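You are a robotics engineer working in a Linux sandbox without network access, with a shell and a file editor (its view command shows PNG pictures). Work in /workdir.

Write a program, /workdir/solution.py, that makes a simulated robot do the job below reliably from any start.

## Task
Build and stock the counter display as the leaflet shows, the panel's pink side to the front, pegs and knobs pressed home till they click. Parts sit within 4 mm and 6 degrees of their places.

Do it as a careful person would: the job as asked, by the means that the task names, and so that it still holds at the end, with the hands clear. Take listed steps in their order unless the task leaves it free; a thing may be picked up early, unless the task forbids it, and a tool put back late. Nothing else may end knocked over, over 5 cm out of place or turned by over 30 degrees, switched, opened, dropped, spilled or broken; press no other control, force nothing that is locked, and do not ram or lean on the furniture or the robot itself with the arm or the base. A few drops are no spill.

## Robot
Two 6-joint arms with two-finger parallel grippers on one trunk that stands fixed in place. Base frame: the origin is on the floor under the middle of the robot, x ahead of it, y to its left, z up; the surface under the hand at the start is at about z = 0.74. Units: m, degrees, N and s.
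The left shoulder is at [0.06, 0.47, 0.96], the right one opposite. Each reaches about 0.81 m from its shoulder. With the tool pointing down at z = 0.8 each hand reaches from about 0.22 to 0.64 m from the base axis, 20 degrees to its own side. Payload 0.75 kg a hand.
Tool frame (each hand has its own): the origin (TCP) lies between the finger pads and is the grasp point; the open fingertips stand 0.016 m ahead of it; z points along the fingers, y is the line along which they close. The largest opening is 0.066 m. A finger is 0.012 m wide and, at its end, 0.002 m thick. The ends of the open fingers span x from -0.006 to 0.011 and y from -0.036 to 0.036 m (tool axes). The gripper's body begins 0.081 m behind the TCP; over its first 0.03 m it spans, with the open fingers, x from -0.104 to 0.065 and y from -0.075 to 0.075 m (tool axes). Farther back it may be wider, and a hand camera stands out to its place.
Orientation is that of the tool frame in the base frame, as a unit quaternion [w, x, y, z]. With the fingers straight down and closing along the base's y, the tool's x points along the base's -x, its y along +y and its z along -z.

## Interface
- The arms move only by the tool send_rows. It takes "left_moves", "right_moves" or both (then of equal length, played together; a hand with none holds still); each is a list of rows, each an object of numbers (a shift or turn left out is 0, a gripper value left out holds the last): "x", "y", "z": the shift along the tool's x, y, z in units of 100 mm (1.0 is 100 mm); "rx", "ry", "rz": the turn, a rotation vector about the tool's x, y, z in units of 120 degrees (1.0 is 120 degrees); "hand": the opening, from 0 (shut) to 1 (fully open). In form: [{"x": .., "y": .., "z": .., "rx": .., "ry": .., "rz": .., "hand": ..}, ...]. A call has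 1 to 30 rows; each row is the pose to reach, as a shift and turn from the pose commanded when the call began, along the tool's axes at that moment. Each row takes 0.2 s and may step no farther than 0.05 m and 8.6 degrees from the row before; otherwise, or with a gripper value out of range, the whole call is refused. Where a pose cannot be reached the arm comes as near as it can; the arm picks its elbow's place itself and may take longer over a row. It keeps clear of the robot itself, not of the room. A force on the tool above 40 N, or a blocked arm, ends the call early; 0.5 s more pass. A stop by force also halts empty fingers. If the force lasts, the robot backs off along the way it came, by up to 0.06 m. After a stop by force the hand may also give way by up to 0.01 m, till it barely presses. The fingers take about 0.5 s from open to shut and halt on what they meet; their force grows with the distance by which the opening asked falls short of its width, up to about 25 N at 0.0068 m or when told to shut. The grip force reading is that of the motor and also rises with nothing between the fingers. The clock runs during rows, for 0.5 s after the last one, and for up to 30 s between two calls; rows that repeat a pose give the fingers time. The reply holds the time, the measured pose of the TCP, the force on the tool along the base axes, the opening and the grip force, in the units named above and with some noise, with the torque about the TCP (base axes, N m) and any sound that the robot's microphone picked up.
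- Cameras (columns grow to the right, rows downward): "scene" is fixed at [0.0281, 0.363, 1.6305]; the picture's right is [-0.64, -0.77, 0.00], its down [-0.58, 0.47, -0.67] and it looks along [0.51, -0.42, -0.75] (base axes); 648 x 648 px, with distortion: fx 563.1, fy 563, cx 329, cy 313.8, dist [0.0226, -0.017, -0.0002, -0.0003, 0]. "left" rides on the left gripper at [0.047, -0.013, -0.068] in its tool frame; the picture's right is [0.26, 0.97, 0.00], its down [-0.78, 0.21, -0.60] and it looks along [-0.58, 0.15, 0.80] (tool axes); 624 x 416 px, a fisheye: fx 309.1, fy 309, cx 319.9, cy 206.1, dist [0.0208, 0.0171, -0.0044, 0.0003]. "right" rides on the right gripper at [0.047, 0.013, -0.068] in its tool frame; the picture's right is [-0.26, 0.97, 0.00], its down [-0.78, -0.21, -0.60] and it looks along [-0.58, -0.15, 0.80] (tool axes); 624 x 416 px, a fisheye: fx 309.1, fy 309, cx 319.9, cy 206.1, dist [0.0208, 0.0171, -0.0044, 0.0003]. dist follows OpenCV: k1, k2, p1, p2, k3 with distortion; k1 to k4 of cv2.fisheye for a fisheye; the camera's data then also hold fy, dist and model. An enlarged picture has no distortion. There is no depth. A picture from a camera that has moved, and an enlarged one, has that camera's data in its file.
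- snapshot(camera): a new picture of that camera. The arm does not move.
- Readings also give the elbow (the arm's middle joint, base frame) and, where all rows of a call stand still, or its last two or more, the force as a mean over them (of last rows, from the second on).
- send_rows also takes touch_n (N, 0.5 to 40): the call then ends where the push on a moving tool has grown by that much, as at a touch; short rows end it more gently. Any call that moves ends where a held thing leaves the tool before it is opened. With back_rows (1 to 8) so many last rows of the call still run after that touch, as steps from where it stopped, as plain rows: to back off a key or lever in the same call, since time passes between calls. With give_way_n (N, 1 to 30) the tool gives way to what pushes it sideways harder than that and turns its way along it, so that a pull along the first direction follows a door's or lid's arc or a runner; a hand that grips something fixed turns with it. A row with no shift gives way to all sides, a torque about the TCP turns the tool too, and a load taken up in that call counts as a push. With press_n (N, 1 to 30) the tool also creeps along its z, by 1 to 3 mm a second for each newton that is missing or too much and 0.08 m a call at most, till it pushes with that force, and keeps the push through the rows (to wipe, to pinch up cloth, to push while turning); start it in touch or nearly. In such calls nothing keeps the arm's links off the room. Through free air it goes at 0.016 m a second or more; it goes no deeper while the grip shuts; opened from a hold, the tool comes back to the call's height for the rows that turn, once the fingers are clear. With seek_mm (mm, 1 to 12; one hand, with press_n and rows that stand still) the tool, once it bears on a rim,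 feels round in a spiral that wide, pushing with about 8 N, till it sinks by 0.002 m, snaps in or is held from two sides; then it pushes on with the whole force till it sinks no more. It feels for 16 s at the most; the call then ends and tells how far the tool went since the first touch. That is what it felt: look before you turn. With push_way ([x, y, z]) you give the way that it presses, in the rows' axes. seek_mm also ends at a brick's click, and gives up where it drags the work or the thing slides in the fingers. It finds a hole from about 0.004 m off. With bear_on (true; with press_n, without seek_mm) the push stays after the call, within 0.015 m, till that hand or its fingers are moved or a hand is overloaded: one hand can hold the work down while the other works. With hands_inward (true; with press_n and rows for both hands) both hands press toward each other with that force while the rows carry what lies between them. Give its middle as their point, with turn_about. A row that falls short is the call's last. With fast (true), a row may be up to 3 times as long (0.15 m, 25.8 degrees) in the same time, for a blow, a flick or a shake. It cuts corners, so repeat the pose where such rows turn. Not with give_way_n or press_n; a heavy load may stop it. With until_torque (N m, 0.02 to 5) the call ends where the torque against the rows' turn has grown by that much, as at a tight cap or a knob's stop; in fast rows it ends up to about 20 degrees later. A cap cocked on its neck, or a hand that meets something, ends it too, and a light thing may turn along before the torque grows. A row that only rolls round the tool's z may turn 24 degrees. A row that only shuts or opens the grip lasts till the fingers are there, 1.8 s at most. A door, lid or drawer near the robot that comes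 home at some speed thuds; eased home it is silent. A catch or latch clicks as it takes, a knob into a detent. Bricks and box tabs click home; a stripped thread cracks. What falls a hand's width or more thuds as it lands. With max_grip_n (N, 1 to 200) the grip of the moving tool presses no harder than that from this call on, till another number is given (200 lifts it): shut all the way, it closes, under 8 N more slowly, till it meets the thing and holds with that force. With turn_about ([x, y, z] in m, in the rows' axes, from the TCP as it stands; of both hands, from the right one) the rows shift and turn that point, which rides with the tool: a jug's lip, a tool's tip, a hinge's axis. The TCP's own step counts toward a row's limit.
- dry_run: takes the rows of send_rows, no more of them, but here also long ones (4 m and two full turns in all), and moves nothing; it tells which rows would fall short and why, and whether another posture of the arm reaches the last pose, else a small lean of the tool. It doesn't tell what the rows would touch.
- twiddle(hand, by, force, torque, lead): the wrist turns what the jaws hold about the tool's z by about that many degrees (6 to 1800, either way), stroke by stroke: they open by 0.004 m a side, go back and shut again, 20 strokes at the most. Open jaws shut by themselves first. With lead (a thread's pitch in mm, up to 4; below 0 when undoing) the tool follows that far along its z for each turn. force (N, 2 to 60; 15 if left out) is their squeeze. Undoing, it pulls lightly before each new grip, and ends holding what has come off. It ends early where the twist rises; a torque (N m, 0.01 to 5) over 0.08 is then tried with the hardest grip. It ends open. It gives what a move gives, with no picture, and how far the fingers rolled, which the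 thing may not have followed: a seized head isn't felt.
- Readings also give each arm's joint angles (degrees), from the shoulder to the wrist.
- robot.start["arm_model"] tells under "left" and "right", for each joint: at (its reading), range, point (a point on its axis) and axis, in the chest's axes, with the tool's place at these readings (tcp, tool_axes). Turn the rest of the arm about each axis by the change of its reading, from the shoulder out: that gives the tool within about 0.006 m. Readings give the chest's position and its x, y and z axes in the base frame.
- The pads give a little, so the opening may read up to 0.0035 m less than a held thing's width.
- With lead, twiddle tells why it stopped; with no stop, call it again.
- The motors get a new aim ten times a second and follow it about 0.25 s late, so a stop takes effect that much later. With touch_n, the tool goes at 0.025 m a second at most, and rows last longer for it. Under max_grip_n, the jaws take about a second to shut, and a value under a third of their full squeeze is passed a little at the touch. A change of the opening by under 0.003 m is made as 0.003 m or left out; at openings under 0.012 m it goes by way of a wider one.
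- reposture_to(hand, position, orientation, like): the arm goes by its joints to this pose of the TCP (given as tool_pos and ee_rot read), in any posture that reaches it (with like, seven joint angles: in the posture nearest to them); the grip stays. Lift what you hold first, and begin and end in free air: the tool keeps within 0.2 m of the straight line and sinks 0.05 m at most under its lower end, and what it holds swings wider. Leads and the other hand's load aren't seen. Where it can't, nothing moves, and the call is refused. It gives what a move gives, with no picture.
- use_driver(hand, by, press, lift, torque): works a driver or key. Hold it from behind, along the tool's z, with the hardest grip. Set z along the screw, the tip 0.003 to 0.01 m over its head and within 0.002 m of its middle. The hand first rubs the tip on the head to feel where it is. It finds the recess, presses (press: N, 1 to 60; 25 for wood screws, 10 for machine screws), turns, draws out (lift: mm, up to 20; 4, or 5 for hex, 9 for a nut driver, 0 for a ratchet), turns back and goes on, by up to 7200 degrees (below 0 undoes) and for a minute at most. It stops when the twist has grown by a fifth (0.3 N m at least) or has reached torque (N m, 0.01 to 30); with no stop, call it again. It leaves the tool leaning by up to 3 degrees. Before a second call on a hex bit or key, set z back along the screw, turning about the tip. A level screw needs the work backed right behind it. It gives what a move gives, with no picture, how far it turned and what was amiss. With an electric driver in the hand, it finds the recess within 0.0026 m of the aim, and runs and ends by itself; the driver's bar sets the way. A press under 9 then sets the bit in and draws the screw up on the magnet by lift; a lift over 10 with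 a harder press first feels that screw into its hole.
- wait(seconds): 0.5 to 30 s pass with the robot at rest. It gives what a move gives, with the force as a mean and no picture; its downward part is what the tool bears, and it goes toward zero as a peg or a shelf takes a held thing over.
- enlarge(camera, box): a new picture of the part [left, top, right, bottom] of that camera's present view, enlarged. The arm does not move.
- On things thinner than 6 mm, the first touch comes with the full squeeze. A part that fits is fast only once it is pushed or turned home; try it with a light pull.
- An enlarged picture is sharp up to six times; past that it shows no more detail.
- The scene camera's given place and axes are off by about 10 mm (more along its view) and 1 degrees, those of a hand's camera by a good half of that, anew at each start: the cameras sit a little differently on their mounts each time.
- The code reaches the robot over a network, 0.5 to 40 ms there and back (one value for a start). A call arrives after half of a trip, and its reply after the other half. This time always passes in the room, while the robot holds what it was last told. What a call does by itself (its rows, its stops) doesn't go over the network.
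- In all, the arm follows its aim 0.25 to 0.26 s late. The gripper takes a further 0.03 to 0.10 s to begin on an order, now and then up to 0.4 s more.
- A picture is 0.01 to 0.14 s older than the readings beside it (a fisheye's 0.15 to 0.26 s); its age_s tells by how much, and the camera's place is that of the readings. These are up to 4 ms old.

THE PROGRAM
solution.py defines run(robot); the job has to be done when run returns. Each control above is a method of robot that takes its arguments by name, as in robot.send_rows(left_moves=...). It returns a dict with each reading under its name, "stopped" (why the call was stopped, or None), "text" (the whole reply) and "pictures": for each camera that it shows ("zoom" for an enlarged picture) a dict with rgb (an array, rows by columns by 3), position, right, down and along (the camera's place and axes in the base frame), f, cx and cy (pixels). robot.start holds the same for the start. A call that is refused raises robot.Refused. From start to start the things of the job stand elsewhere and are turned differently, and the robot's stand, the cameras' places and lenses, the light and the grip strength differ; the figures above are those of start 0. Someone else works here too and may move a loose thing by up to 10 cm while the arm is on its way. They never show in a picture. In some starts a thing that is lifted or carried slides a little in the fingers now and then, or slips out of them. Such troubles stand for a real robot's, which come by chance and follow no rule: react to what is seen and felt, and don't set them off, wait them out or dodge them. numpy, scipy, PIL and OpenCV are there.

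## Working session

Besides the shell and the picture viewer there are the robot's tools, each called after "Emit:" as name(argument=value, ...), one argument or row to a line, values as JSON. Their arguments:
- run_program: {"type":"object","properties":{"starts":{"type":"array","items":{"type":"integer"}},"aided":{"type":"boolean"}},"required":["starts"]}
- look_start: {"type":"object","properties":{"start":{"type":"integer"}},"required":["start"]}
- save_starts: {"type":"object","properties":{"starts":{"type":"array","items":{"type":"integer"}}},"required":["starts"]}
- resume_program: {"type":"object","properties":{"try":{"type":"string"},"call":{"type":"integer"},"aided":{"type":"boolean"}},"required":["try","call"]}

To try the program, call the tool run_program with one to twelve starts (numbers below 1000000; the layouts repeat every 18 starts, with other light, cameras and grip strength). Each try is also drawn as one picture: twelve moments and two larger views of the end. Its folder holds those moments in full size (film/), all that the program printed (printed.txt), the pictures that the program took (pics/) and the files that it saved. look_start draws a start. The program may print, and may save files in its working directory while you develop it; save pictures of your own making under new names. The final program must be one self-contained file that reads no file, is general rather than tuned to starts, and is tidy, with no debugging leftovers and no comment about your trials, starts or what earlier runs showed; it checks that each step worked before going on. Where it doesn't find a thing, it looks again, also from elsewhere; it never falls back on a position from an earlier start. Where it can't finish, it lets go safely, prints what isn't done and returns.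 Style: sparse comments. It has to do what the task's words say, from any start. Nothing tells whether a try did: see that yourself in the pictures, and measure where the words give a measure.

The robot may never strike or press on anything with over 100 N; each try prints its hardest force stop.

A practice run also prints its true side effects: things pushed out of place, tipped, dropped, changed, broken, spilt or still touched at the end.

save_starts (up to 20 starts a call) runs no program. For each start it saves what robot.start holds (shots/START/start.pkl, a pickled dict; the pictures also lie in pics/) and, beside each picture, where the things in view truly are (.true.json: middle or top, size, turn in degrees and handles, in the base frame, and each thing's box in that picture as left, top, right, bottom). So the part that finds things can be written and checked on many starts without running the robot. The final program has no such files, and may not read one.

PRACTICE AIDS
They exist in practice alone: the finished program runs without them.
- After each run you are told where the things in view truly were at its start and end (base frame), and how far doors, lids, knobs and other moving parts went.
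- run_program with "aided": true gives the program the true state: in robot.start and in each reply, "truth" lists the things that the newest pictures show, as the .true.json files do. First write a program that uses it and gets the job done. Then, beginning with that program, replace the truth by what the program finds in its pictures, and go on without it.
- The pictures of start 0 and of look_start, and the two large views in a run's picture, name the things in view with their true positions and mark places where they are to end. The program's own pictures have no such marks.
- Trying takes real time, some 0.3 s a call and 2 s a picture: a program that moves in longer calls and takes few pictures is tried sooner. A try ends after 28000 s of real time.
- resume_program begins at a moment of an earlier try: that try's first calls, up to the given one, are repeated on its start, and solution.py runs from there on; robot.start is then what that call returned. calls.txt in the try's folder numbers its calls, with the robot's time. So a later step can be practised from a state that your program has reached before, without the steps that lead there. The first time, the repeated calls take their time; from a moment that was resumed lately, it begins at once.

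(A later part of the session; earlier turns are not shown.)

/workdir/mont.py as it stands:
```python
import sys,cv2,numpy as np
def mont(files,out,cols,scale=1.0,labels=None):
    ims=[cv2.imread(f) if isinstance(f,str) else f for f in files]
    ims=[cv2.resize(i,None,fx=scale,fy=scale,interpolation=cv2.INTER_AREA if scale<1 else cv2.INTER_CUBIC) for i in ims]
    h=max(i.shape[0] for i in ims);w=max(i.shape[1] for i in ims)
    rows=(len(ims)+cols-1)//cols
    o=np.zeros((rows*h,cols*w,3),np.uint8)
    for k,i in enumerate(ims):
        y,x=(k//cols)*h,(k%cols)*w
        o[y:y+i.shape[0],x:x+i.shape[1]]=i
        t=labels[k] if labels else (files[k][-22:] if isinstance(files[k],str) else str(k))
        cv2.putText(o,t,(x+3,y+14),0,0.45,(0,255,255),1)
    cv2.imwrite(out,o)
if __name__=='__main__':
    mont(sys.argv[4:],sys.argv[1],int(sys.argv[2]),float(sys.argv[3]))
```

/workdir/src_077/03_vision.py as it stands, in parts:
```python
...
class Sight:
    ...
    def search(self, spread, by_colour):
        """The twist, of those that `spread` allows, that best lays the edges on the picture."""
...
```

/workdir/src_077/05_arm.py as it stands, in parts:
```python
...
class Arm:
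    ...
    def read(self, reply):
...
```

```bash
cd /workdir; ./l 077_start115 170 | grep -v "^#" | sed -n '/STEP panel/,$p' | head -100
```

```text
STEP panel t=642.7 09:30:11
GRASP panel left [-1.9 2.2 -8.6] z [0.50 0.53 -0.69] x [-0.81 0.01 -0.59] -10.03
  > again panel [-2.2 3.2 -1.2][-0.5 -0.2 0.2] [15 63 33 32 43 -78]
  > at panel [0.5 1.0 0.4][-0.3 0.1 -0.1] [15 63 33 32 43 -77]
  > pull 1.9 0.0 [-1.1 -0.4 0.5] 0.0121 [11 -2 -8]
  > pull 2.6 0.0 [-1.3 -0.5 1.5] 0.0112 [30 -7 -6]
  > pull 3.0 0.0 [-1.3 -0.5 1.4] 0.0112 [-11 4 1]
  > pull 4.0 0.0 [-0.7 -0.8 2.1] 0.0112 [31 -8 -7]
  > pull 4.5 0.0 [-0.9 -0.8 2.2] 0.0112 [9 -3 -8]
  > pull 5.4 0.0 [0.1 -1.2 6.8] 0.0112 [32 -7 -6]
  > pull 4.3 2.2 [-5.7 -0.4 6.3] 0.0099 [11 -5 -8]
  > pull 5.3 2.2 [-6.5 -0.4 6.9] 0.0096 [-6 1 -11]
  > pull 5.9 2.4 [-6.6 -0.1 7.5] 0.0096 [-6 -0 -11]
  > pull 6.6 2.9 [-8.5 -1.5 7.3] 0.0093 [-20 5 -1]
  > pull 7.5 2.9 [-9.9 -1.2 4.7] 0.009 [-23 6 -2]
  > pull 9.6 2.9 [-7.1 -1.8 6.6] 0.0096 [22 -6 -12]
  > pull 9.6 2.9 [-7.7 -1.7 6.7] 0.0093 [-17 5 -1]
  > pull 10.5 2.9 [-9.1 -1.7 3.7] 0.0093 [-12 4 -0]
  > pull 12.7 2.9 [-6.2 -1.5 5.6] 0.0096 [11 -2 -15]
  > pull 12.8 2.9 [-6.2 -1.6 6.3] 0.0096 [25 -7 -15]
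  > pull 13.4 2.9 [-6.2 -2.1 8.6] 0.0099 [18 -6 -14]
  > pull 13.3 3.8 [-7.9 -2.4 8.6] 0.0096 [1 2 2]
  > pull 13.6 4.0 [0.2 1.4 54.6] 0.0 [-26 6 -3]
the panel is not where it was
missing: ['panel']
missing: ['panel']
  > calibrated left 0 0.995 [3.7 -0.1 -12.9][0.5 -0.0 -0.0]
  > calibrated right 0 0.991 [-5.5 -5.6 -4.6][-0.0 0.3 -0.2]
missing: ['panel']
  > calibrated left 0 0.99 [3.6 -0.1 -12.9][0.5 0.0 -0.0]
  > calibrated right 0 0.987 [-5.5 -5.6 -4.6][-0.0 0.3 -0.2]
missing: ['panel']
  > calibrated left 14 0.982 [3.6 -0.0 -12.9][0.5 0.0 -0.0]
  > calibrated right 14 0.977 [-5.5 -5.6 -4.5][-0.0 0.2 -0.2]
missing: ['panel']
not found: panel
missing: ['panel']
missing: ['panel']
  > calibrated left 0 0.993 [3.6 -0.0 -12.9][0.5 0.0 -0.0]
  > calibrated right 0 0.993 [-5.4 -5.6 -4.5][0.0 0.2 -0.2]
missing: ['panel']
  > calibrated left 0 0.986 [3.6 -0.0 -12.9][0.5 0.0 -0.0]
  > calibrated right 0 1.0 [-5.4 -5.6 -4.5][0.0 0.2 -0.2]
missing: ['panel']
  > calibrated left 0 0.989 [3.6 -0.0 -12.9][0.5 0.0 -0.0]
  > calibrated right 14 0.955 [-5.4 -5.6 -4.5][0.0 0.2 -0.2]
missing: ['panel']
not found: panel
missing: ['panel']
missing: ['panel']
  > calibrated left 0 0.993 [3.6 -0.0 -12.9][0.5 0.0 -0.0]
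  > calibrated right 0 0.991 [-5.4 -5.6 -4.5][0.0 0.2 -0.2]
missing: ['panel']
  > calibrated left 0 1.0 [3.6 -0.0 -12.9][0.5 0.0 -0.0]
  > calibrated right 0 0.987 [-5.4 -5.6 -4.5][0.0 0.2 -0.2]
missing: ['panel']
  > calibrated left 0 0.995 [3.6 -0.0 -12.9][0.5 0.0 -0.0]
  > calibrated right 0 0.997 [-5.3 -5.6 -4.5][0.0 0.2 -0.2]
missing: ['panel']
not found: panel
missing: ['panel']
missing: ['panel']
  > calibrated left 0 0.99 [3.6 -0.0 -13.0][0.5 0.0 -0.0]
  > calibrated right 0 0.993 [-5.3 -5.6 -4.5][0.0 0.2 -0.2]
missing: ['panel']
  > calibrated left 0 0.995 [3.6 -0.0 -13.0][0.5 0.1 -0.0]
  > calibrated right 14 0.984 [-5.3 -5.6 -4.5][0.0 0.2 -0.2]
missing: ['panel']
  > calibrated left 14 0.983 [3.5 0.0 -13.0][0.5 0.1 -0.0]
  > calibrated right 0 0.996 [-5.3 -5.6 -4.5][0.0 0.1 -0.2]
missing: ['panel']
not found: panel
missing: ['panel']
missing: ['panel']
  > calibrated left 0 0.993 [3.5 0.0 -13.0][0.5 0.1 -0.0]
  > calibrated right 0 0.997 [-5.3 -5.6 -4.5][0.0 0.1 -0.2]
missing: ['panel']
  > calibrated left 14 0.985 [3.5 0.0 -13.0][0.5 0.1 -0.0]
  > calibrated right 0 0.99 [-5.3 -5.6 -4.5][0.0 0.1 -0.2]
missing: ['panel']
  > calibrated left 0 0.996 [3.5 0.0 -13.0][0.5 0.1 -0.0]
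  > calibrated right 14 0.972 [-5.3 -5.6 -4.5][0.0 0.1 -0.2]
missing: ['panel']
not found: panel
Traceback (most recent call last):
lib.Trouble: given up after 6 tries
```

```bash
cd /workdir; cat > /tmp/pl.py <<'E'
import glob,re,sys,numpy as np
rows=[]
for f in sorted(glob.glob('/workdir/runs/%s_start*/log.txt'%sys.argv[1])):
    L=open(f).read().splitlines();cur=None
    for i,l in enumerate(L):
        if l.startswith('GRASP panel') or l.startswith('GRASP header'):
            v=re.findall(r'\[([^]]*)\]',l);z=[float(x) for x in v[1].split()]
            cur=dict(f=f[14:26],k=l.split()[1],sw=np.degrees(np.arcsin(z[1])),tilt=np.degrees(np.arctan2(z[0],-z[2])),n=0,mx=0,g=0,w0=None,stops=0,x=[],out='?');rows.append(cur)
        elif cur and '> pull' in l:
            p=l.split();cur['n']+=1;cur['mx']=max(cur['mx'],float(p[2]))
            v=re.findall(r'\[([^]]*)\]',l);d=[float(x) for x in v[0].split()]
            w=float(l.split(']')[1].split()[0]);cur['w0']=cur['w0'] or w;cur['w1']=w
            if d[2]<12: cur['x'].append(d[0])
            m=re.search(r' g([\d.]+)',L[i-1])
            if m: cur['g']=max(cur['g'],float(m.group(1)))
            cur['stops']+='stopped' in L[i-1]
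        elif cur and '> taken' in l: cur['out']='ok';cur=None
        elif cur and l.startswith('the '): cur['out']=l[:32];cur=None
for k in ('header','panel'):
    for r in sorted([r for r in rows if r['k']==k and r['n']],key=lambda r:r['g']):
        print(r['f'],k[0],'g%4.1f sw%3.0f tilt%3.0f n%3d max%5.1f st%2d w %.1f %.1f x %.1f %.1f'%(r['g'],r['sw'],r['tilt'],r['n'],r['mx'],r['stops'],r['w0']*1e3,r['w1']*1e3,r['x'][0],r['x'][-1]),r['out'] if r['out']!='ok' else '')
E
python3 /tmp/pl.py "07[367]"
```

```text
077_start113 h g21.2 sw 14 tilt 36 n 10 max  3.8 st 1 w 5.8 4.1 x -1.6 -1.4 
076_start100 h g21.4 sw 16 tilt 36 n 17 max  8.3 st 1 w 6.5 4.0 x -2.5 -3.4 
076_start101 h g23.2 sw 16 tilt 40 n 20 max  8.6 st 4 w 7.6 4.2 x -2.0 -3.5 
076_start99/ h g23.4 sw 17 tilt 32 n 15 max  5.0 st 0 w 6.8 4.0 x -1.5 -2.1 
073_start86/ h g23.7 sw 19 tilt 32 n 16 max  5.2 st 0 w 7.6 4.0 x -1.8 -2.4 
076_start92/ h g26.7 sw 15 tilt 36 n 19 max 11.4 st 3 w 6.2 3.9 x -3.3 -4.8 
077_start109 h g27.3 sw 14 tilt 35 n 12 max  4.4 st 0 w 5.4 3.9 x -2.1 -1.7 
073_start79/ h g28.4 sw 17 tilt 36 n 13 max  4.1 st 0 w 5.9 3.9 x -1.6 -2.5 
077_start114 h g28.4 sw 15 tilt 35 n 23 max 13.6 st 5 w 5.9 4.0 x -3.1 -2.8 
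073_start87/ h g29.6 sw 19 tilt 40 n 40 max 13.6 st 3 w 7.9 7.6 x -1.9 -2.6 the header did not come up
073_start87/ h g29.6 sw 19 tilt 36 n 39 max 13.6 st 0 w 8.3 3.9 x -0.5 -2.2 
073_start89/ h g30.6 sw 16 tilt 36 n 13 max  3.5 st 0 w 6.5 4.0 x -1.9 -4.0 
076_start94/ h g31.3 sw 14 tilt 36 n 14 max  6.3 st 1 w 5.6 4.1 x -2.7 -2.8 
077_start105 h g31.6 sw 19 tilt 36 n 17 max  7.4 st 0 w 7.5 3.8 x -1.6 -3.2 
077_start107 h g32.6 sw 17 tilt 32 n 23 max 13.6 st 4 w 6.1 3.8 x -2.0 -4.5 
073_start77/ h g33.2 sw 15 tilt 32 n 15 max  8.5 st 2 w 6.3 4.0 x -2.3 -0.1 
073_start85/ h g33.2 sw 15 tilt 32 n 14 max  5.4 st 0 w 5.9 4.0 x -2.9 -4.3 
076_start95/ h g33.2 sw 14 tilt 36 n  7 max  1.9 st 1 w 7.7 0.0 x 1.8 -1.7 the header is not where it was
076_start102 h g33.3 sw 14 tilt 36 n 18 max  8.3 st 1 w 5.4 3.8 x 0.2 -1.1 
076_start96/ h g33.3 sw 16 tilt 40 n 18 max  7.4 st 1 w 6.6 3.9 x -1.5 -3.4 
073_start88/ h g33.4 sw 15 tilt 32 n 20 max 10.3 st 2 w 6.0 3.9 x -1.0 -2.6 
076_start103 h g33.4 sw 16 tilt 36 n 18 max  9.4 st 1 w 5.9 4.1 x -1.6 -4.8 
076_start95/ h g33.4 sw 12 tilt 35 n 19 max 12.3 st 4 w 5.6 4.0 x -1.9 -3.4 
077_start110 h g33.5 sw 15 tilt 32 n 15 max  5.1 st 0 w 5.4 3.7 x -2.5 -4.6 
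077_start111 h g33.5 sw 14 tilt 40 n 15 max  5.5 st 0 w 5.9 3.8 x -2.7 -2.4 
073_start84/ h g33.6 sw 15 tilt 32 n 10 max  3.7 st 0 w 5.7 3.8 x -2.0 -3.4 
076_start93/ h g33.6 sw 15 tilt 35 n  9 max  3.9 st 0 w 5.5 3.8 x -1.8 -1.8 
077_start104 h g33.6 sw 18 tilt 36 n 40 max 13.6 st 4 w 6.4 5.6 x -1.5 -3.5 the header did not come up
077_start108 h g33.6 sw 21 tilt 36 n 33 max 13.6 st 4 w 7.7 4.0 x -1.3 -2.6 
077_start112 h g33.6 sw 16 tilt 32 n 24 max 13.2 st 4 w 5.5 4.0 x -1.2 -2.5 
073_start73/ h g33.7 sw 14 tilt 36 n 16 max  4.6 st 0 w 6.1 3.8 x -1.1 -3.5 
076_start98/ h g33.8 sw 19 tilt 36 n 19 max 11.7 st 0 w 6.8 3.9 x -3.1 -2.3 
077_start106 h g33.8 sw 14 tilt 32 n 31 max 13.6 st10 w 5.8 3.8 x -1.3 -2.4 
076_start100 p g21.7 sw 31 tilt 36 n 13 max  8.1 st 0 w 12.3 4.5 x -1.8 -13.3 
077_start113 p g21.7 sw 30 tilt 36 n 15 max  9.3 st 2 w 12.2 4.6 x -0.8 -1.3 
073_start86/ p g23.3 sw 33 tilt 36 n 16 max  8.6 st 1 w 11.5 4.3 x -0.8 -1.1 
076_start99/ p g23.5 sw 30 tilt 36 n 17 max  7.5 st 1 w 11.7 4.5 x -0.3 -13.5 
076_start101 p g23.7 sw 30 tilt 36 n 17 max  6.8 st 1 w 11.0 4.6 x -0.2 -7.0 
073_start90/ p g25.7 sw 36 tilt 36 n 14 max  5.1 st 0 w 12.3 4.5 x -0.3 -7.5 
076_start92/ p g26.4 sw 30 tilt 36 n 14 max  4.7 st 0 w 11.3 4.4 x -1.2 -18.4 
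077_start109 p g27.3 sw 31 tilt 36 n 14 max  4.7 st 0 w 10.8 4.5 x -0.4 -13.5 
073_start79/ p g28.4 sw 31 tilt 36 n 14 max  5.0 st 0 w 10.9 4.3 x -1.1 -16.1 
077_start114 p g28.6 sw 30 tilt 39 n 15 max  7.5 st 0 w 10.8 4.4 x -0.1 -10.4 
073_start87/ p g29.6 sw 34 tilt 36 n 14 max  5.2 st 0 w 12.2 4.3 x 0.0 -10.5 
073_start89/ p g30.5 sw 31 tilt 36 n 17 max  7.5 st 2 w 12.1 4.3 x -1.0 -9.6 
077_start105 p g31.5 sw 35 tilt 37 n 20 max 13.6 st 1 w 11.6 4.3 x -1.3 -15.5 
076_start94/ p g31.6 sw 30 tilt 36 n 16 max  6.5 st 2 w 11.5 4.4 x -0.6 -17.0 
077_start107 p g32.5 sw 31 tilt 36 n 12 max  3.9 st 0 w 11.2 4.2 x -0.9 -10.3 
073_start85/ p g33.3 sw 29 tilt 38 n 10 max  1.9 st 0 w 11.2 4.3 x -1.6 -8.4 
076_start95/ p g33.3 sw 30 tilt 36 n 20 max 11.3 st 4 w 10.9 4.3 x -1.5 -15.7 
073_start88/ p g33.4 sw 29 tilt 36 n 15 max  6.5 st 1 w 11.7 4.3 x -1.8 -13.0 
077_start112 p g33.4 sw 29 tilt 37 n 17 max  5.9 st 1 w 10.7 4.3 x -1.5 -17.2 
073_start73/ p g33.5 sw 29 tilt 36 n 17 max 13.6 st 6 w 9.9 4.6 x -1.2 -14.6 
073_start91/ p g33.5 sw 30 tilt 36 n 15 max  5.4 st 0 w 10.3 4.4 x -0.5 -13.2 
076_start103 p g33.5 sw 31 tilt 36 n 18 max  9.2 st 3 w 10.7 4.1 x -1.6 -8.4 
076_start93/ p g33.5 sw 29 tilt 36 n 16 max  7.5 st 2 w 10.1 4.3 x -0.6 -4.7 
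076_start98/ p g33.5 sw 35 tilt 36 n 19 max 13.6 st 1 w 11.7 4.2 x -0.4 -21.5 
077_start104 p g33.5 sw 33 tilt 36 n 24 max 13.6 st 7 w 11.2 4.0 x -0.9 -12.5 
077_start106 p g33.5 sw 29 tilt 36 n 15 max  6.2 st 0 w 10.9 4.2 x -1.2 -10.1 
077_start115 p g33.5 sw 32 tilt 36 n 19 max 13.6 st 7 w 12.1 0.0 x -1.1 -7.9 the panel is not where it was
073_start77/ p g33.6 sw 31 tilt 36 n 17 max 10.5 st 3 w 11.0 4.3 x -1.5 -13.4 
073_start84/ p g33.6 sw 29 tilt 36 n 13 max  4.7 st 0 w 11.0 4.2 x -1.5 -11.9 Traceback (most recent call last):
  File "/tmp/pl.py", line 21, in <module>
    print(r['f'],k[0],'g%4.1f sw%3.0f tilt%3.0f n%3d max%5.1f st%2d w %.1f %.1f x %.1f %.1f'%(r['g'],r['sw'],r['tilt'],r['n'],r['mx'],r['stops'],r['w0']*1e3,r['w1']*1e3,r['x'][0],r['x'][-1]),r['out'] if r['out']!='ok' else '')
                                                                                                                                                                         ~~~~~~^^^
IndexError: list index out of range
```

```bash
cd /workdir; ls runs/077_start115/ov | sort -n | awk -F_ '$1>285 && $1<380' | tr '\n' ' '; echo; ls runs/077_start104/ov | sort -n | awk -F_ '$1>785 && $1<870' | tr '\n' ' '; cat src/08_finding.py
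```

```text
0286_055_r.jpg 0293_056_l.jpg 0295_057_l.jpg 
0787_152_l.jpg 0792_153_l.jpg 0794_154_l.jpg 0844_155_l.jpg 0846_156_l.jpg 
# ---------------------------------------------------------------- finding the parts

SURVEY = np.array([[10, 23, 61, -2, 102, -70], [52, 20, 54, -26, 103, -56], [35, 26, 55, 25, 103, 20],
                   [37, 35, 34, 24, 100, 64], [42, 25, 55, 4, 76, 121]]) * DEG
CARD_ORDER = ("red", "yellow", "blue", "purple")  # left to right, as on the leaflet
TUB_ORDER = ("black", "orange", "green")
BALL = ball_shape()
KNOB_RESTS = ((0, 1), (22, 4), (53, 8), (93, 14), (138, 9), (159, 5))  # tilts, and how many headings are tried for each
# For a part on its side: its middle, the tilt of its axis, the middle's height, its footprint, and its rolls.
LYING = {"post": ((4, 0, -100), 90, 11.5, (215, 23), (0, 90, 180, 270)),
         "peg": ((0, 0, -22), 85.6, 7.9, (58, 11), (90,)),
         "tub": ((0, 0, -21), 90, 20.5, (42, 40), (0,)),
         "card": ((0, 0, -28), 90, 5.3, (82, 50), (90, 270))}


def lying(kind, roll):
    """The pose of a part that lies along x round the origin."""
    middle, tilt, height = LYING[kind][:3]
    return pose(height * MM * Z, spin(1, tilt * DEG) @ spin(2, roll * DEG)) @ pose(-MM * np.array(middle))


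def standing(x, y, z, yaw):
    return pose((x, y, z), spin(2, yaw))


def facing(x, y, yaw):
    """Of yaw and its opposite, the one that turns a thing's front to the robot."""
    return yaw + np.pi * (heading(yaw + np.pi / 2) @ (x, y, 0) < 0)


def level(shift, yaw, lean=0.1, height=0.2):
    """The covariance of a thing that stands on a known surface."""
    return variances((shift, shift, height), (lean, lean, yaw))


POST_DOUBT, PEG_DOUBT = level(4, 1.5, 0.7, 1.0), variances((2.5, 0.7, 3), (1.5, 3, 0))


class Finder(Watcher):
    """Finds the parts on the table."""

    def __init__(self, robot):
        super().__init__(robot)

        def part(name, shape):
            self.things.append(Body(self.belief, name, shape))
            return self.things[-1]

        self.base, self.panel, self.header = (part(name, shape()) for name, shape in (
            ("base", base_shape), ("panel", panel_shape), ("header", header_shape)))
        self.posts = [part("post", post_shape()) for _ in range(2)]
        self.pegs = [part("peg", peg_shape()) for _ in range(4)]
        self.cards = [part(colour + " card", card_shape(colour)) for colour in CARD_ORDER]
        self.knobs = [part("knob", BALL) for _ in range(2)]
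        self.tubs = [part(colour + " tub", tub_shape(colour)) for colour in TUB_ORDER]
        self.rest_noted = False

    def review(self, body, shots, least=0.5):
        """Fits a body to earlier shots. Returns how many edge points bear it out, and what share they are."""
        now, good, total = Shot(None, None, self.arms).stance, 0.0, 1e-6
        for shot in shots:
            self.recall(shot.stance)
            found = self.study(shot, body, least)
            if found:
                good, total = good + found[1] * (found[0] >= least), total + found[1] / max(found[0], 0.05)
        self.recall(now)
        return good, good / total

    def identify(self, bodies, guesses, cov, shots, least=0.5, within=np.inf):
        """Keeps the guess at the bodies' poses that the shots bear out best, if any is good enough. Gives its score."""
        before = self.belief.save()
        best = (0.0, before)
        for guess in guesses:
            for body, place in zip(bodies, guess):
                body.put(place, cov)
            ahead = sorted(shots, key=lambda shot: -apply(inv(shot.place), guess[0][:3, 3])[2] /
                           norm(shot.place[:3, 3] - guess[0][:3, 3]) ** 1.5)
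            good, share = np.mean([self.review(body, ahead, least) for body in bodies], 0)
            if good * share > best[0] and share > 0.7 * least and norm(bodies[0].position - guess[0][:3, 3]) < within:
                best = (good * share, self.belief.save())
            self.belief.restore(before)
        self.belief.restore(best[1])
        return best[0]

    def vacant(self, height, margin=0.004):
        """The places of a chart that nothing known takes up."""
        points = grid(MAP_X, MAP_Y, [height])[:, None]
        return (self.gaps(points, 0.0) > margin).reshape(len(MAP_X), -1)

    def fix(self, name, shape, place, beside):
        """Notes a fixture, whose place is as well known as that of a part beside it."""
        body = next((body for body in self.fixtures if body.name == name), None)
        if not body:
            body = Body(self.belief, name, shape)
            self.fixtures.append(body)
        body.put(standing(*place[:2, 3], TABLE, bearing(place[:3, 0])), np.zeros((6, 6)), beside)
        body.attach(None)

    def find_base(self, shots):
        height = TABLE + BASE_HEIGHT * MM
        for _, x, y, yaw in spots(self.chart(shots, "white", height), 330, 150, 20, 3):
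            if self.identify([self.base], [[standing(x, y, height, yaw + half)] for half in (0, np.pi)],
                             level(20, 5), shots, 0.65):
                return

    def find_sheets(self, shots):
        _, x, y, yaw = spots(self.chart(shots, "pink", 0.80, 0.865), 273, 30, 16)[0]
        guess, rack = standing(x, y, 0.876, facing(x, y, yaw)), rack_shape(146, 39, 18)
        self.fix("sheet rack", rack, guess @ pose(-0.015 * Y), None)
        if self.identify([self.panel], [[guess]], level(10, 2, 3.0, 1.5), shots):
            foot = self.panel.pose @ pose(-PANEL_HEIGHT * MM * Z)
            self.fix("sheet rack", rack, foot @ pose(-0.026 * Y), self.panel)
            beside = standing(*apply(foot, -0.053 * Y)[:2], 0.794, bearing(foot[:3, 0]))
            if self.identify([self.header], [[beside]], level(5, 1, 2.0, 1.5), shots, 0.4):
                self.fix("sheet rack", rack, self.header.pose @ pose(0.026 * Y), self.header)

    def find_posts(self, shots):
        ends = np.array(spots(self.chart(shots, "wood", 0.84, 0.89, 0.94), 22, most=2))[:, 1:3]
        for _ in range(2):
            yaw = bearing(ends[1] - ends[0]) + np.pi / 2  # square holes hold them square to their row
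            guesses = [[standing(x, y, 0.955, yaw + half) @ pose(-TENON_X * MM * X) for x, y in ends]
                       for half in (0, np.pi)]
            if not self.identify(self.posts, guesses, POST_DOUBT, shots):
                return
            ends = np.array([apply(post.pose, TENON_X * MM * X)[:2] for post in self.posts])
        self.fix("post rack", rack_shape(56, 21, 30), standing(*ends.mean(0), 0, yaw + np.pi / 2), self.posts[0])

    def find_cards(self, shots):
        found = np.array([spots(self.chart(shots, card.shape.colour, 0.775, 0.815), 48, 8)[0] for card in self.cards])
        middle, square = found[:, 1:3].mean(0), cv2.minAreaRect(found[:, 1:3].astype(np.float32))[2] * DEG
        yaw = max((square, square + np.pi / 2), key=lambda yaw: np.cos(2 * (found[:, 3] - yaw)).sum())
        yaw = facing(*middle, yaw)
        guess = [standing(x, y, 0.812, yaw) for _, x, y, _ in found]
        if self.identify(self.cards, [guess], level(2, 2, 1.5, 1.0), shots):
            self.fix("card rack", rack_shape(76, 46, 13), standing(*middle, 0, yaw), self.cards[0])

    def find_pegs(self, shots):
        chart = self.chart(shots, "steel", 0.761) * self.vacant(0.765, 0.01)
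        row = np.array([-69, -23, 23, 69])
        _, x, y, yaw = spots(chart, 52, 10, row=row)[0]
        places = (x, y, 0.7605) + row[:, None] * MM * heading(yaw + np.pi / 2)
        guesses = [[frame(place, heading(yaw + half), Z) @ pose(0.023 * Z) for place in places] for half in (0, np.pi)]
        if self.identify(self.pegs, guesses, PEG_DOUBT, shots):
            self.fix("peg rack", rack_shape(84, 13, 12), standing(x, y, 0, yaw + np.pi / 2), self.pegs[0])

    def find_rest(self, shots):
        """Notes the leaflet, and the low rack that may be empty."""
        self.rest_noted = True
        paper = cv2.blur(self.chart(shots, "white", 0.745) * self.vacant(0.765, 0.02), (3, 3)) > 0.45
        outlines = cv2.findContours(paper.astype(np.uint8), cv2.RETR_EXTERNAL, cv2.CHAIN_APPROX_SIMPLE)[0]
        if outlines:
            hull = cv2.approxPolyDP(cv2.convexHull(max(outlines, key=cv2.contourArea)), 2, True)[:, 0]
            hull = np.column_stack([MAP_X[hull[:, 1]], MAP_Y[hull[:, 0]]])
            a, b = max(zip(hull, np.roll(hull, 1, 0)),
                       key=lambda ends: np.ptp(ends, 0)[1] * (np.mean(ends, 0)[0] < hull[:, 0].max() - 0.02))
            half = norm(b - a) / 2 / MM + 10
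            board = [(u, v, z) for u in (-half, half + 80) for v, z in ((0, 0), (80, 300), (200, 0))]
            middle = (a + b) / 2
            self.fix("leaflet", Shape("white").block(board, False),
                     standing(*middle, 0, facing(*middle, bearing(b - a))), self.base)
        chart = np.maximum(self.chart(shots, "pale wood", 0.748), self.chart(shots, "pink", 0.755))
        score, x, y, yaw = spots(chart * self.vacant(0.747, 0.006), 124, 28)[0]
        if score > 0.3:
            self.fix("knob rack", rack_shape(45, 16, 8), standing(x, y, 0, yaw), self.base)

    def find_knob(self, knob, shots):
        chart = self.chart(shots, "pink", 0.755) * self.vacant(0.76)
        for score, x, y, _ in spots(chart, 26, most=3):
            if score > 0.2 and self.identify([knob], [[pose((x, y, 0.754))]], variances(3, 0), shots):
                return

    def find_tub(self, tub, shots):
        chart = self.chart(shots, tub.shape.colour, 0.782) * self.vacant(0.77)
        for score, x, y, _ in spots(chart, 42, most=4):
            if score > 0.08 and self.identify([tub], [[pose((x, y, 0.782))]], level(3, 0, 0.3, 0.5), shots):
                return

    def find_fallen(self, body, shots):
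        height, size, rolls = LYING[body.kind][2:]
        turns = np.arange(0, 360, 20 if body in self.tubs else 180) * DEG
        rests = [turn(angle * Z) @ lying(body.kind, roll) for angle in turns for roll in rolls]
        rests += [turn(np.pi * X), pose(TUB_HEIGHT * MM * Z)] * (body in self.tubs)
        for floor in (TABLE, TABLE + BASE_HEIGHT * MM):
            chart = self.chart(shots, body.shape.colour, floor + height * MM) * self.vacant(floor + 0.007)
            for score, x, y, yaw in spots(chart, *size, most=2):
                guesses = [[standing(x, y, floor, yaw) @ rest] for rest in rests]
                if score > 0.15 and self.identify([body], guesses, variances(3, 4), shots, 0.55):
                    return

    def haunts(self, body):
        """The poses at which a lost part is looked for first."""
        return [body.pose, body.origin]

    def find_part(self, body, shots):
        """Finds a single part, where it is likely to be, or else anywhere on the table."""
        body.shape = BALL if body in self.knobs else body.shape
        if body.origin is not None:
            if self.identify([body], [[place] for place in self.haunts(body)], variances(4, 4), shots, 0.55, 0.013):
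                return
        if body in self.tubs:
            self.find_tub(body, shots)
        elif body in self.knobs:
            self.find_knob(body, shots)
        if not body.known and body.origin is not None and body.kind in LYING:
            self.find_fallen(body, shots)

    def find_all(self, shots):
        """Finds the lost parts. One that isn't found still counts as an obstacle where it was last."""
        lost = [body for body in self.things if body.lost]
        for body in lost:
            body.known = False
        for bodies, find in (([self.base], self.find_base), ([self.panel, self.header], self.find_sheets),
                             (self.posts, self.find_posts), (self.cards, self.find_cards), (self.pegs, self.find_pegs)):
            if not all(body.known or body.origin is not None and body is not self.base for body in bodies):
                self.frame_shots(shots)
                find(shots)
        self.frame_shots(shots)
        if len(self.fixtures) == 4 and not self.rest_noted:
            self.find_rest(shots)
        for body in lost:
            if not body.known and body is not self.base:
                self.find_part(body, shots)
        for body in lost:
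            body.lost, body.known = not body.known, body.known or body.origin is not None

    def survey(self):
        """Looks over the whole table with both hands, and again from other places for what is missing."""
        shots = []
        for attempt in range(3):
            for arm in (arm for arm in self.arms if not arm.load):
                self.park(self.other(arm))
                pictures, own = [], []
                for joints in SURVEY:
                    joints = (joints + attempt * RNG.uniform(-1, 1, 6) * [0.12, 0, 0, 0.15, 0, 0.3]) * arm.mirror
                    raised = joints - np.arange(attempt, 12)[:, None] * (0, 0.05, 0, 0, 0, 0)
                    self.travel(arm, raised[np.argmax(self.clearance(arm, raised, OPENING) > MARGIN)], hand=OPENING)
                    pictures.append(self.picture(arm.camera))
                    own.append(Shot(None, arm.camera, self.arms))
                self.balance(arm.camera, pictures)
                for picture, shot in zip(pictures, own):
                    shot.view = View(picture, self.gains[arm.side])
                self.calibrate(arm, own)
                shots += own
            self.park(self.right)
            self.find_all(shots)
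            if not any(body.lost for body in self.things):
                return
        raise Trouble("not found: " + ", ".join(body.name for body in self.things if body.lost))

    def free_arm(self, point):
        return self.left if (point[1] > -0.05 or self.right.load) and not self.left.load else self.right

    def views_round(self, arm, point, rise, near, far, skip=()):
        """Brings a hand's camera to one side of a point after another."""
        points = point + 0.012 * ring_of(Z, 4)
        for side in unit(heading(bearing(arm.shoulder - point) + np.array([0, 1.4, -1.4, 2.6])) + rise * Z):
            self.travel(arm, self.vantage(arm, points, lambda ways: 6 * ways @ side, near, far, skip), hand=OPENING)
            yield arm

    def tell_ends(self, bodies, middle, axis, cov):
        """Looks from close by whether a row of parts is turned half round an axis through their middles."""
        arm, middle = self.free_arm(bodies[0].position), np.array(middle) * MM
        points = [apply(body.pose, middle) for body in bodies]
        self.travel(arm, self.vantage(arm, points, lambda ways: -6 * (ways[:, 2] - 0.95) ** 2, 0.14, 0.24, bodies))
        shots = [self.shoot(arm.camera, point, 0.04) for point in points]
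        self.frame_shots(shots)
        before, outcomes = self.belief.save(), []
        for flip in (np.eye(4), pose(middle) @ turn(np.pi * axis) @ pose(-middle)):
            scores = [self.identify([body], [[body.pose @ flip]] * 5, cov, [shot]) for body, shot in zip(bodies, shots)]
            outcomes.append((sum(scores) * all(scores), self.belief.save()))
            print("  > ends", bodies[0].name, fmt(scores, 0))
            self.belief.restore(before)
        self.belief.restore(max(outcomes, key=lambda outcome: outcome[0])[1])
        self.park(arm)

    def orient(self, knob):
        """Finds which way up a knob lies, unless that is known."""
        if knob.shape is not BALL:
            return
        arm, shots = self.free_arm(knob.position), []
        self.make_way(arm, aim(knob.position + 0.05 * Z, 0, 0))
        axes = [spin(2, 2 * np.pi * k / n) @ spin(1, tilt * DEG) for tilt, n in KNOB_RESTS for k in range(n)]
        for _ in self.views_round(arm, knob.position, 0.9, 0.12, 0.2, [knob]):
            knob.loosen(variances(1 if shots else 3, 0))
            shots.append(self.shoot(arm.camera, knob.position, 0.035))
            if (self.study(shots[-1], knob) or [0])[0] < 0.4:
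                break
            if len(shots) > 2:
                self.frame_shots(shots)
                knob.shape = knob_shape()
                guesses = [[pose(knob.position, axis)] for axis in axes]
                if self.identify([knob], guesses, variances(1.5, (9, 9, 0)), shots):
                    return
                knob.shape = BALL
        raise Lost(knob)

    def search(self, body):
        """Looks for a part round the place where it was last, then over the whole table."""
        body.attach(None)
        arm = self.free_arm(body.position)
        self.park(self.other(arm))
        shots, below = [], np.r_[body.position[:2], (body.position[2] + TABLE) / 2]
        for _ in self.views_round(arm, below, 1.2, 0.2, 0.32, [body]):
            shots.append(self.shoot(arm.camera))
            if len(shots) > 2:
                self.find_all(shots)
            if not body.lost:
                return
        self.survey()
```

```bash
cd /workdir; ls runs/077_start115/pics | sort -n | awk -F_ '$1>300 && $1<420' | grep png | tr '\n' ' '; grep -n "#32[0-9] \|#33[0-5] " runs/077_start115/log.txt | cut -c1-220; ls runs/077_start115/film;  ls runs/077_start104/pics | sort -n | awk -F_ '$1>790 && $1<880' | grep png | tr '\n' ' '; grep -n "#83[4-9] \|#84[0-6] " runs/077_start104/log.txt | cut -c1-220
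```

```text
303_zoom.png 305_zoom.png 310_zoom.png 313_zoom.png 316_zoom.png 318_zoom.png 322_right.png 330_left.png 332_left.png 367_left.png 369_left.png 372_left.png 374_left.png 380_left.png 382_left.png 384_left.png 386_left.png 389_left.png 392_right.png 394_right.png 397_right.png 399_right.png 402_right.png 406_left.png 409_left.png 411_left.png 413_left.png 416_left.png 559:#320 send_rows {'left_moves': 1} [0.7361, 0.2119, 0.8886] F[24.9, -7.2, -15.3] w0.0096 g32.9 stops so far: 5, the hardest at 40 N
561:#321 send_rows {'left_moves': 1} [0.7361, 0.2115, 0.8909] F[18.2, -5.9, -14.4] w0.0099 g32.5 stops so far: 5, the hardest at 40 N
563:#322 send_rows {'left_moves': 1} [0.7345, 0.2111, 0.8911] F[1.1, 2.4, 1.6] w0.0096 g32.9 stops so far: 6, the hardest at 40 N stopped in row 1 (left hand): the force on the tool passed its limit at 40 N (the readings
565:#323 send_rows {'left_moves': 2} [0.7414, 0.2152, 0.9362] F[-26.3, 5.6, -3.1] w0.0 g25.7 stops so far: 6, the hardest at 40 N stopped in row 2 (left hand): the held thing left the tool; the commanded pose is now the 
568:#324 reposture_to {'hand': 'right'} [0.2689, -0.4521, 1.0729] F[0.3, 0.6, -1.2] w0.0657 g0.0 stops so far: 6, the hardest at 40 N
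569:#325 send_rows {'right_moves': 6} [0.2676, -0.4519, 1.0697] F[4.2, 1.7, -0.3] w0.0657 g0.1 stops so far: 6, the hardest at 40 N
570:#326 reposture_to {'hand': 'left'} [0.741, 0.214, 0.9379] F[-21.9, 4.4, -4.6] w0.0 g26.0 stops so far: 6, the hardest at 40 N
571:#327 send_rows {'left_moves': 19} [0.6639, 0.2518, 0.9751] F[-17.4, 3.4, -6.1] w0.0 g26.0 stops so far: 6, the hardest at 40 N
572:#328 send_rows {'left_moves': 1} [0.6644, 0.2516, 0.9761] F[-19.25, 4.05, -7.09] w0.0657 g0.1 stops so far: 6, the hardest at 40 N
573:#329 snapshot {'camera': 'left'} 
574:#330 send_rows {'left_moves': 18} [0.6692, 0.1786, 0.9717] F[12.7, -7.1, 1.6] w0.0657 g0.0 stops so far: 6, the hardest at 40 N
575:#331 snapshot {'camera': 'left'} 
576:#332 send_rows {'left_moves': 15} [0.6521, 0.1897, 0.9979] F[12.7, -8.4, 3.4] w0.0657 g0.1 stops so far: 6, the hardest at 40 N
577:#333 send_rows {'left_moves': 14} [0.6955, 0.3305, 0.9906] F[-10.4, 0.2, -5.0] w0.0657 g0.0 stops so far: 6, the hardest at 40 N
578:#334 snapshot {'camera': 'left'} 
580:#335 send_rows {'left_moves': 14} [0.6706, 0.1811, 0.971] F[-1.1, 1.5, -1.7] w0.0657 g0.0 stops so far: 6, the hardest at 40 N
00_0s.png
01_42s.png
02_121s.png
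03_179s.png
04_258s.png
05_378s.png
06_557s.png
07_764s.png
08_1053s.png
09_1236s.png
10_1448s.png
11_1649s.png
791_zoom.png 795_zoom.png 797_zoom.png 799_zoom.png 804_zoom.png 808_zoom.png 811_zoom.png 821_left.png 822_right.png 826_zoom.png 829_zoom.png 832_zoom.png 835_zoom.png 840_zoom.png 845_left.png 847_left.png 1575:#834 send_rows {'left_moves': 1} [0.6809, 0.2184, 0.7951] F[5.0, -4.0, -14.5] w0.0056 g33.4 stops so far: 13, the hardest at 40 N
1577:#835 send_rows {'left_moves': 1} [0.6811, 0.2185, 0.7961] F[23.9, -9.7, -15.6] w0.0056 g32.5 stops so far: 13, the hardest at 40 N
1579:#836 send_rows {'left_moves': 1} [0.6812, 0.2185, 0.7966] F[18.7, -7.1, -15.6] w0.0056 g32.5 stops so far: 13, the hardest at 40 N
1581:#837 send_rows {'left_moves': 1} [0.6812, 0.2187, 0.797] F[30.9, -10.3, -16.5] w0.0056 g33.2 stops so far: 13, the hardest at 40 N
1583:#838 send_rows {'left_moves': 8} [0.6868, 0.2205, 0.8129] F[0.0, 0.5, 2.5] w0.004 g32.5 stops so far: 14, the hardest at 40 N stopped in row 1 (left hand): the force on the tool passed its limit at 40 N (the reading
1584:#839 send_rows {'left_moves': 1} [0.6856, 0.2214, 0.8069] F[-2.17, 1.24, 2.02] w0.05 g0.1 stops so far: 14, the hardest at 40 N
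1585:#840 send_rows {'left_moves': 8} [0.6682, 0.2464, 0.8251] F[29.9, -6.8, -5.6] w0.05 g0.0 stops so far: 14, the hardest at 40 N
1588:#841 reposture_to {'hand': 'left'} [0.6679, 0.2464, 0.8249] F[17.0, -3.8, -1.2] w0.05 g0.3 stops so far: 14, the hardest at 40 N
1589:#842 send_rows {'left_moves': 25} [0.6703, 0.2278, 0.8545] F[-29.2, 6.7, 1.7] w0.05 g0.0 stops so far: 14, the hardest at 40 N
1590:#843 send_rows {'left_moves': 7} [0.6718, 0.2237, 0.8505] F[-3.4, 1.3, -2.1] w0.05 g0.1 stops so far: 14, the hardest at 40 N
1591:#844 snapshot {'camera': 'left'} 
1595:#845 send_rows {'left_moves': 6} [0.6777, 0.2101, 0.8335] F[-21.3, 5.3, 3.4] w0.05 g0.0 stops so far: 14, the hardest at 40 N
1596:#846 snapshot {'camera': 'left'} 
```

```bash
cd /workdir; python3 mont.py v/a.png 2 1.0 runs/077_start115/pics/330_left.png runs/077_start115/pics/332_left.png runs/077_start115/ov/0293_056_l.jpg runs/077_start115/pics/367_left.png runs/077_start104/ov/0794_154_l.jpg runs/077_start104/ov/0844_155_l.jpg; sed -n 566,592p runs/077_start115/log.txt | cut -c1-200; sed -n 1583p runs/077_start104/log.txt;  sed -n 565p runs/077_start115/log.txt
```

```text
  > pull 13.6 4.0 [0.2 1.4 54.6] 0.0 [-26 6 -3]
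the panel is not where it was
#324 reposture_to {'hand': 'right'} [0.2689, -0.4521, 1.0729] F[0.3, 0.6, -1.2] w0.0657 g0.0 stops so far: 6, the hardest at 40 N
#325 send_rows {'right_moves': 6} [0.2676, -0.4519, 1.0697] F[4.2, 1.7, -0.3] w0.0657 g0.1 stops so far: 6, the hardest at 40 N
#326 reposture_to {'hand': 'left'} [0.741, 0.214, 0.9379] F[-21.9, 4.4, -4.6] w0.0 g26.0 stops so far: 6, the hardest at 40 N
#327 send_rows {'left_moves': 19} [0.6639, 0.2518, 0.9751] F[-17.4, 3.4, -6.1] w0.0 g26.0 stops so far: 6, the hardest at 40 N
#328 send_rows {'left_moves': 1} [0.6644, 0.2516, 0.9761] F[-19.25, 4.05, -7.09] w0.0657 g0.1 stops so far: 6, the hardest at 40 N
#329 snapshot {'camera': 'left'} 
#330 send_rows {'left_moves': 18} [0.6692, 0.1786, 0.9717] F[12.7, -7.1, 1.6] w0.0657 g0.0 stops so far: 6, the hardest at 40 N
#331 snapshot {'camera': 'left'} 
#332 send_rows {'left_moves': 15} [0.6521, 0.1897, 0.9979] F[12.7, -8.4, 3.4] w0.0657 g0.1 stops so far: 6, the hardest at 40 N
#333 send_rows {'left_moves': 14} [0.6955, 0.3305, 0.9906] F[-10.4, 0.2, -5.0] w0.0657 g0.0 stops so far: 6, the hardest at 40 N
#334 snapshot {'camera': 'left'} 
missing: ['panel']
#335 send_rows {'left_moves': 14} [0.6706, 0.1811, 0.971] F[-1.1, 1.5, -1.7] w0.0657 g0.0 stops so far: 6, the hardest at 40 N
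#336 snapshot {'camera': 'left'} 
missing: ['panel']
#337 send_rows {'right_moves': 6} [0.2676, -0.4515, 1.0688] F[-0.9, -0.6, -1.2] w0.0657 g0.2 stops so far: 6, the hardest at 40 N
#338 send_rows {'left_moves': 13} [0.6579, 0.1888, 0.9839] F[28.0, -15.7, 5.1] w0.0657 g0.0 stops so far: 6, the hardest at 40 N
#339 send_rows {'left_moves': 23} [0.5478, 0.3675, 1.0275] F[23.8, -6.0, 4.7] w0.0657 g0.0 stops so far: 6, the hardest at 40 N
#340 send_rows {'left_moves': 10} [0.5035, 0.3982, 1.0463] F[0.7, -0.4, -0.3] w0.0657 g0.1 stops so far: 6, the hardest at 40 N
#341 snapshot {'camera': 'left'} 
#342 send_rows {'left_moves': 12} [0.4063, 0.1675, 1.1265] F[8.4, -11.7, 9.8] w0.0657 g0.1 stops so far: 6, the hardest at 40 N
#343 snapshot {'camera': 'left'} 
#344 send_rows {'left_moves': 18} [0.3927, 0.1353, 1.0672] F[-5.7, 2.8, -4.8] w0.0657 g0.1 stops so far: 6, the hardest at 40 N
#345 snapshot {'camera': 'left'} 
#346 send_rows {'left_moves': 10} [0.4395, 0.0848, 1.0999] F[-7.7, 4.9, -7.3] w0.0657 g0.0 stops so far: 6, the hardest at 40 N
#838 send_rows {'left_moves': 8} [0.6868, 0.2205, 0.8129] F[0.0, 0.5, 2.5] w0.004 g32.5 stops so far: 14, the hardest at 40 N stopped in row 1 (left hand): the force on the tool passed its limit at 40 N (the readings are from after the stop); the commanded pose is now the measured one
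#323 send_rows {'left_moves': 2} [0.7414, 0.2152, 0.9362] F[-26.3, 5.6, -3.1] w0.0 g25.7 stops so far: 6, the hardest at 40 N stopped in row 2 (left hand): the held thing left the tool; the commanded pose is now the measured one
```

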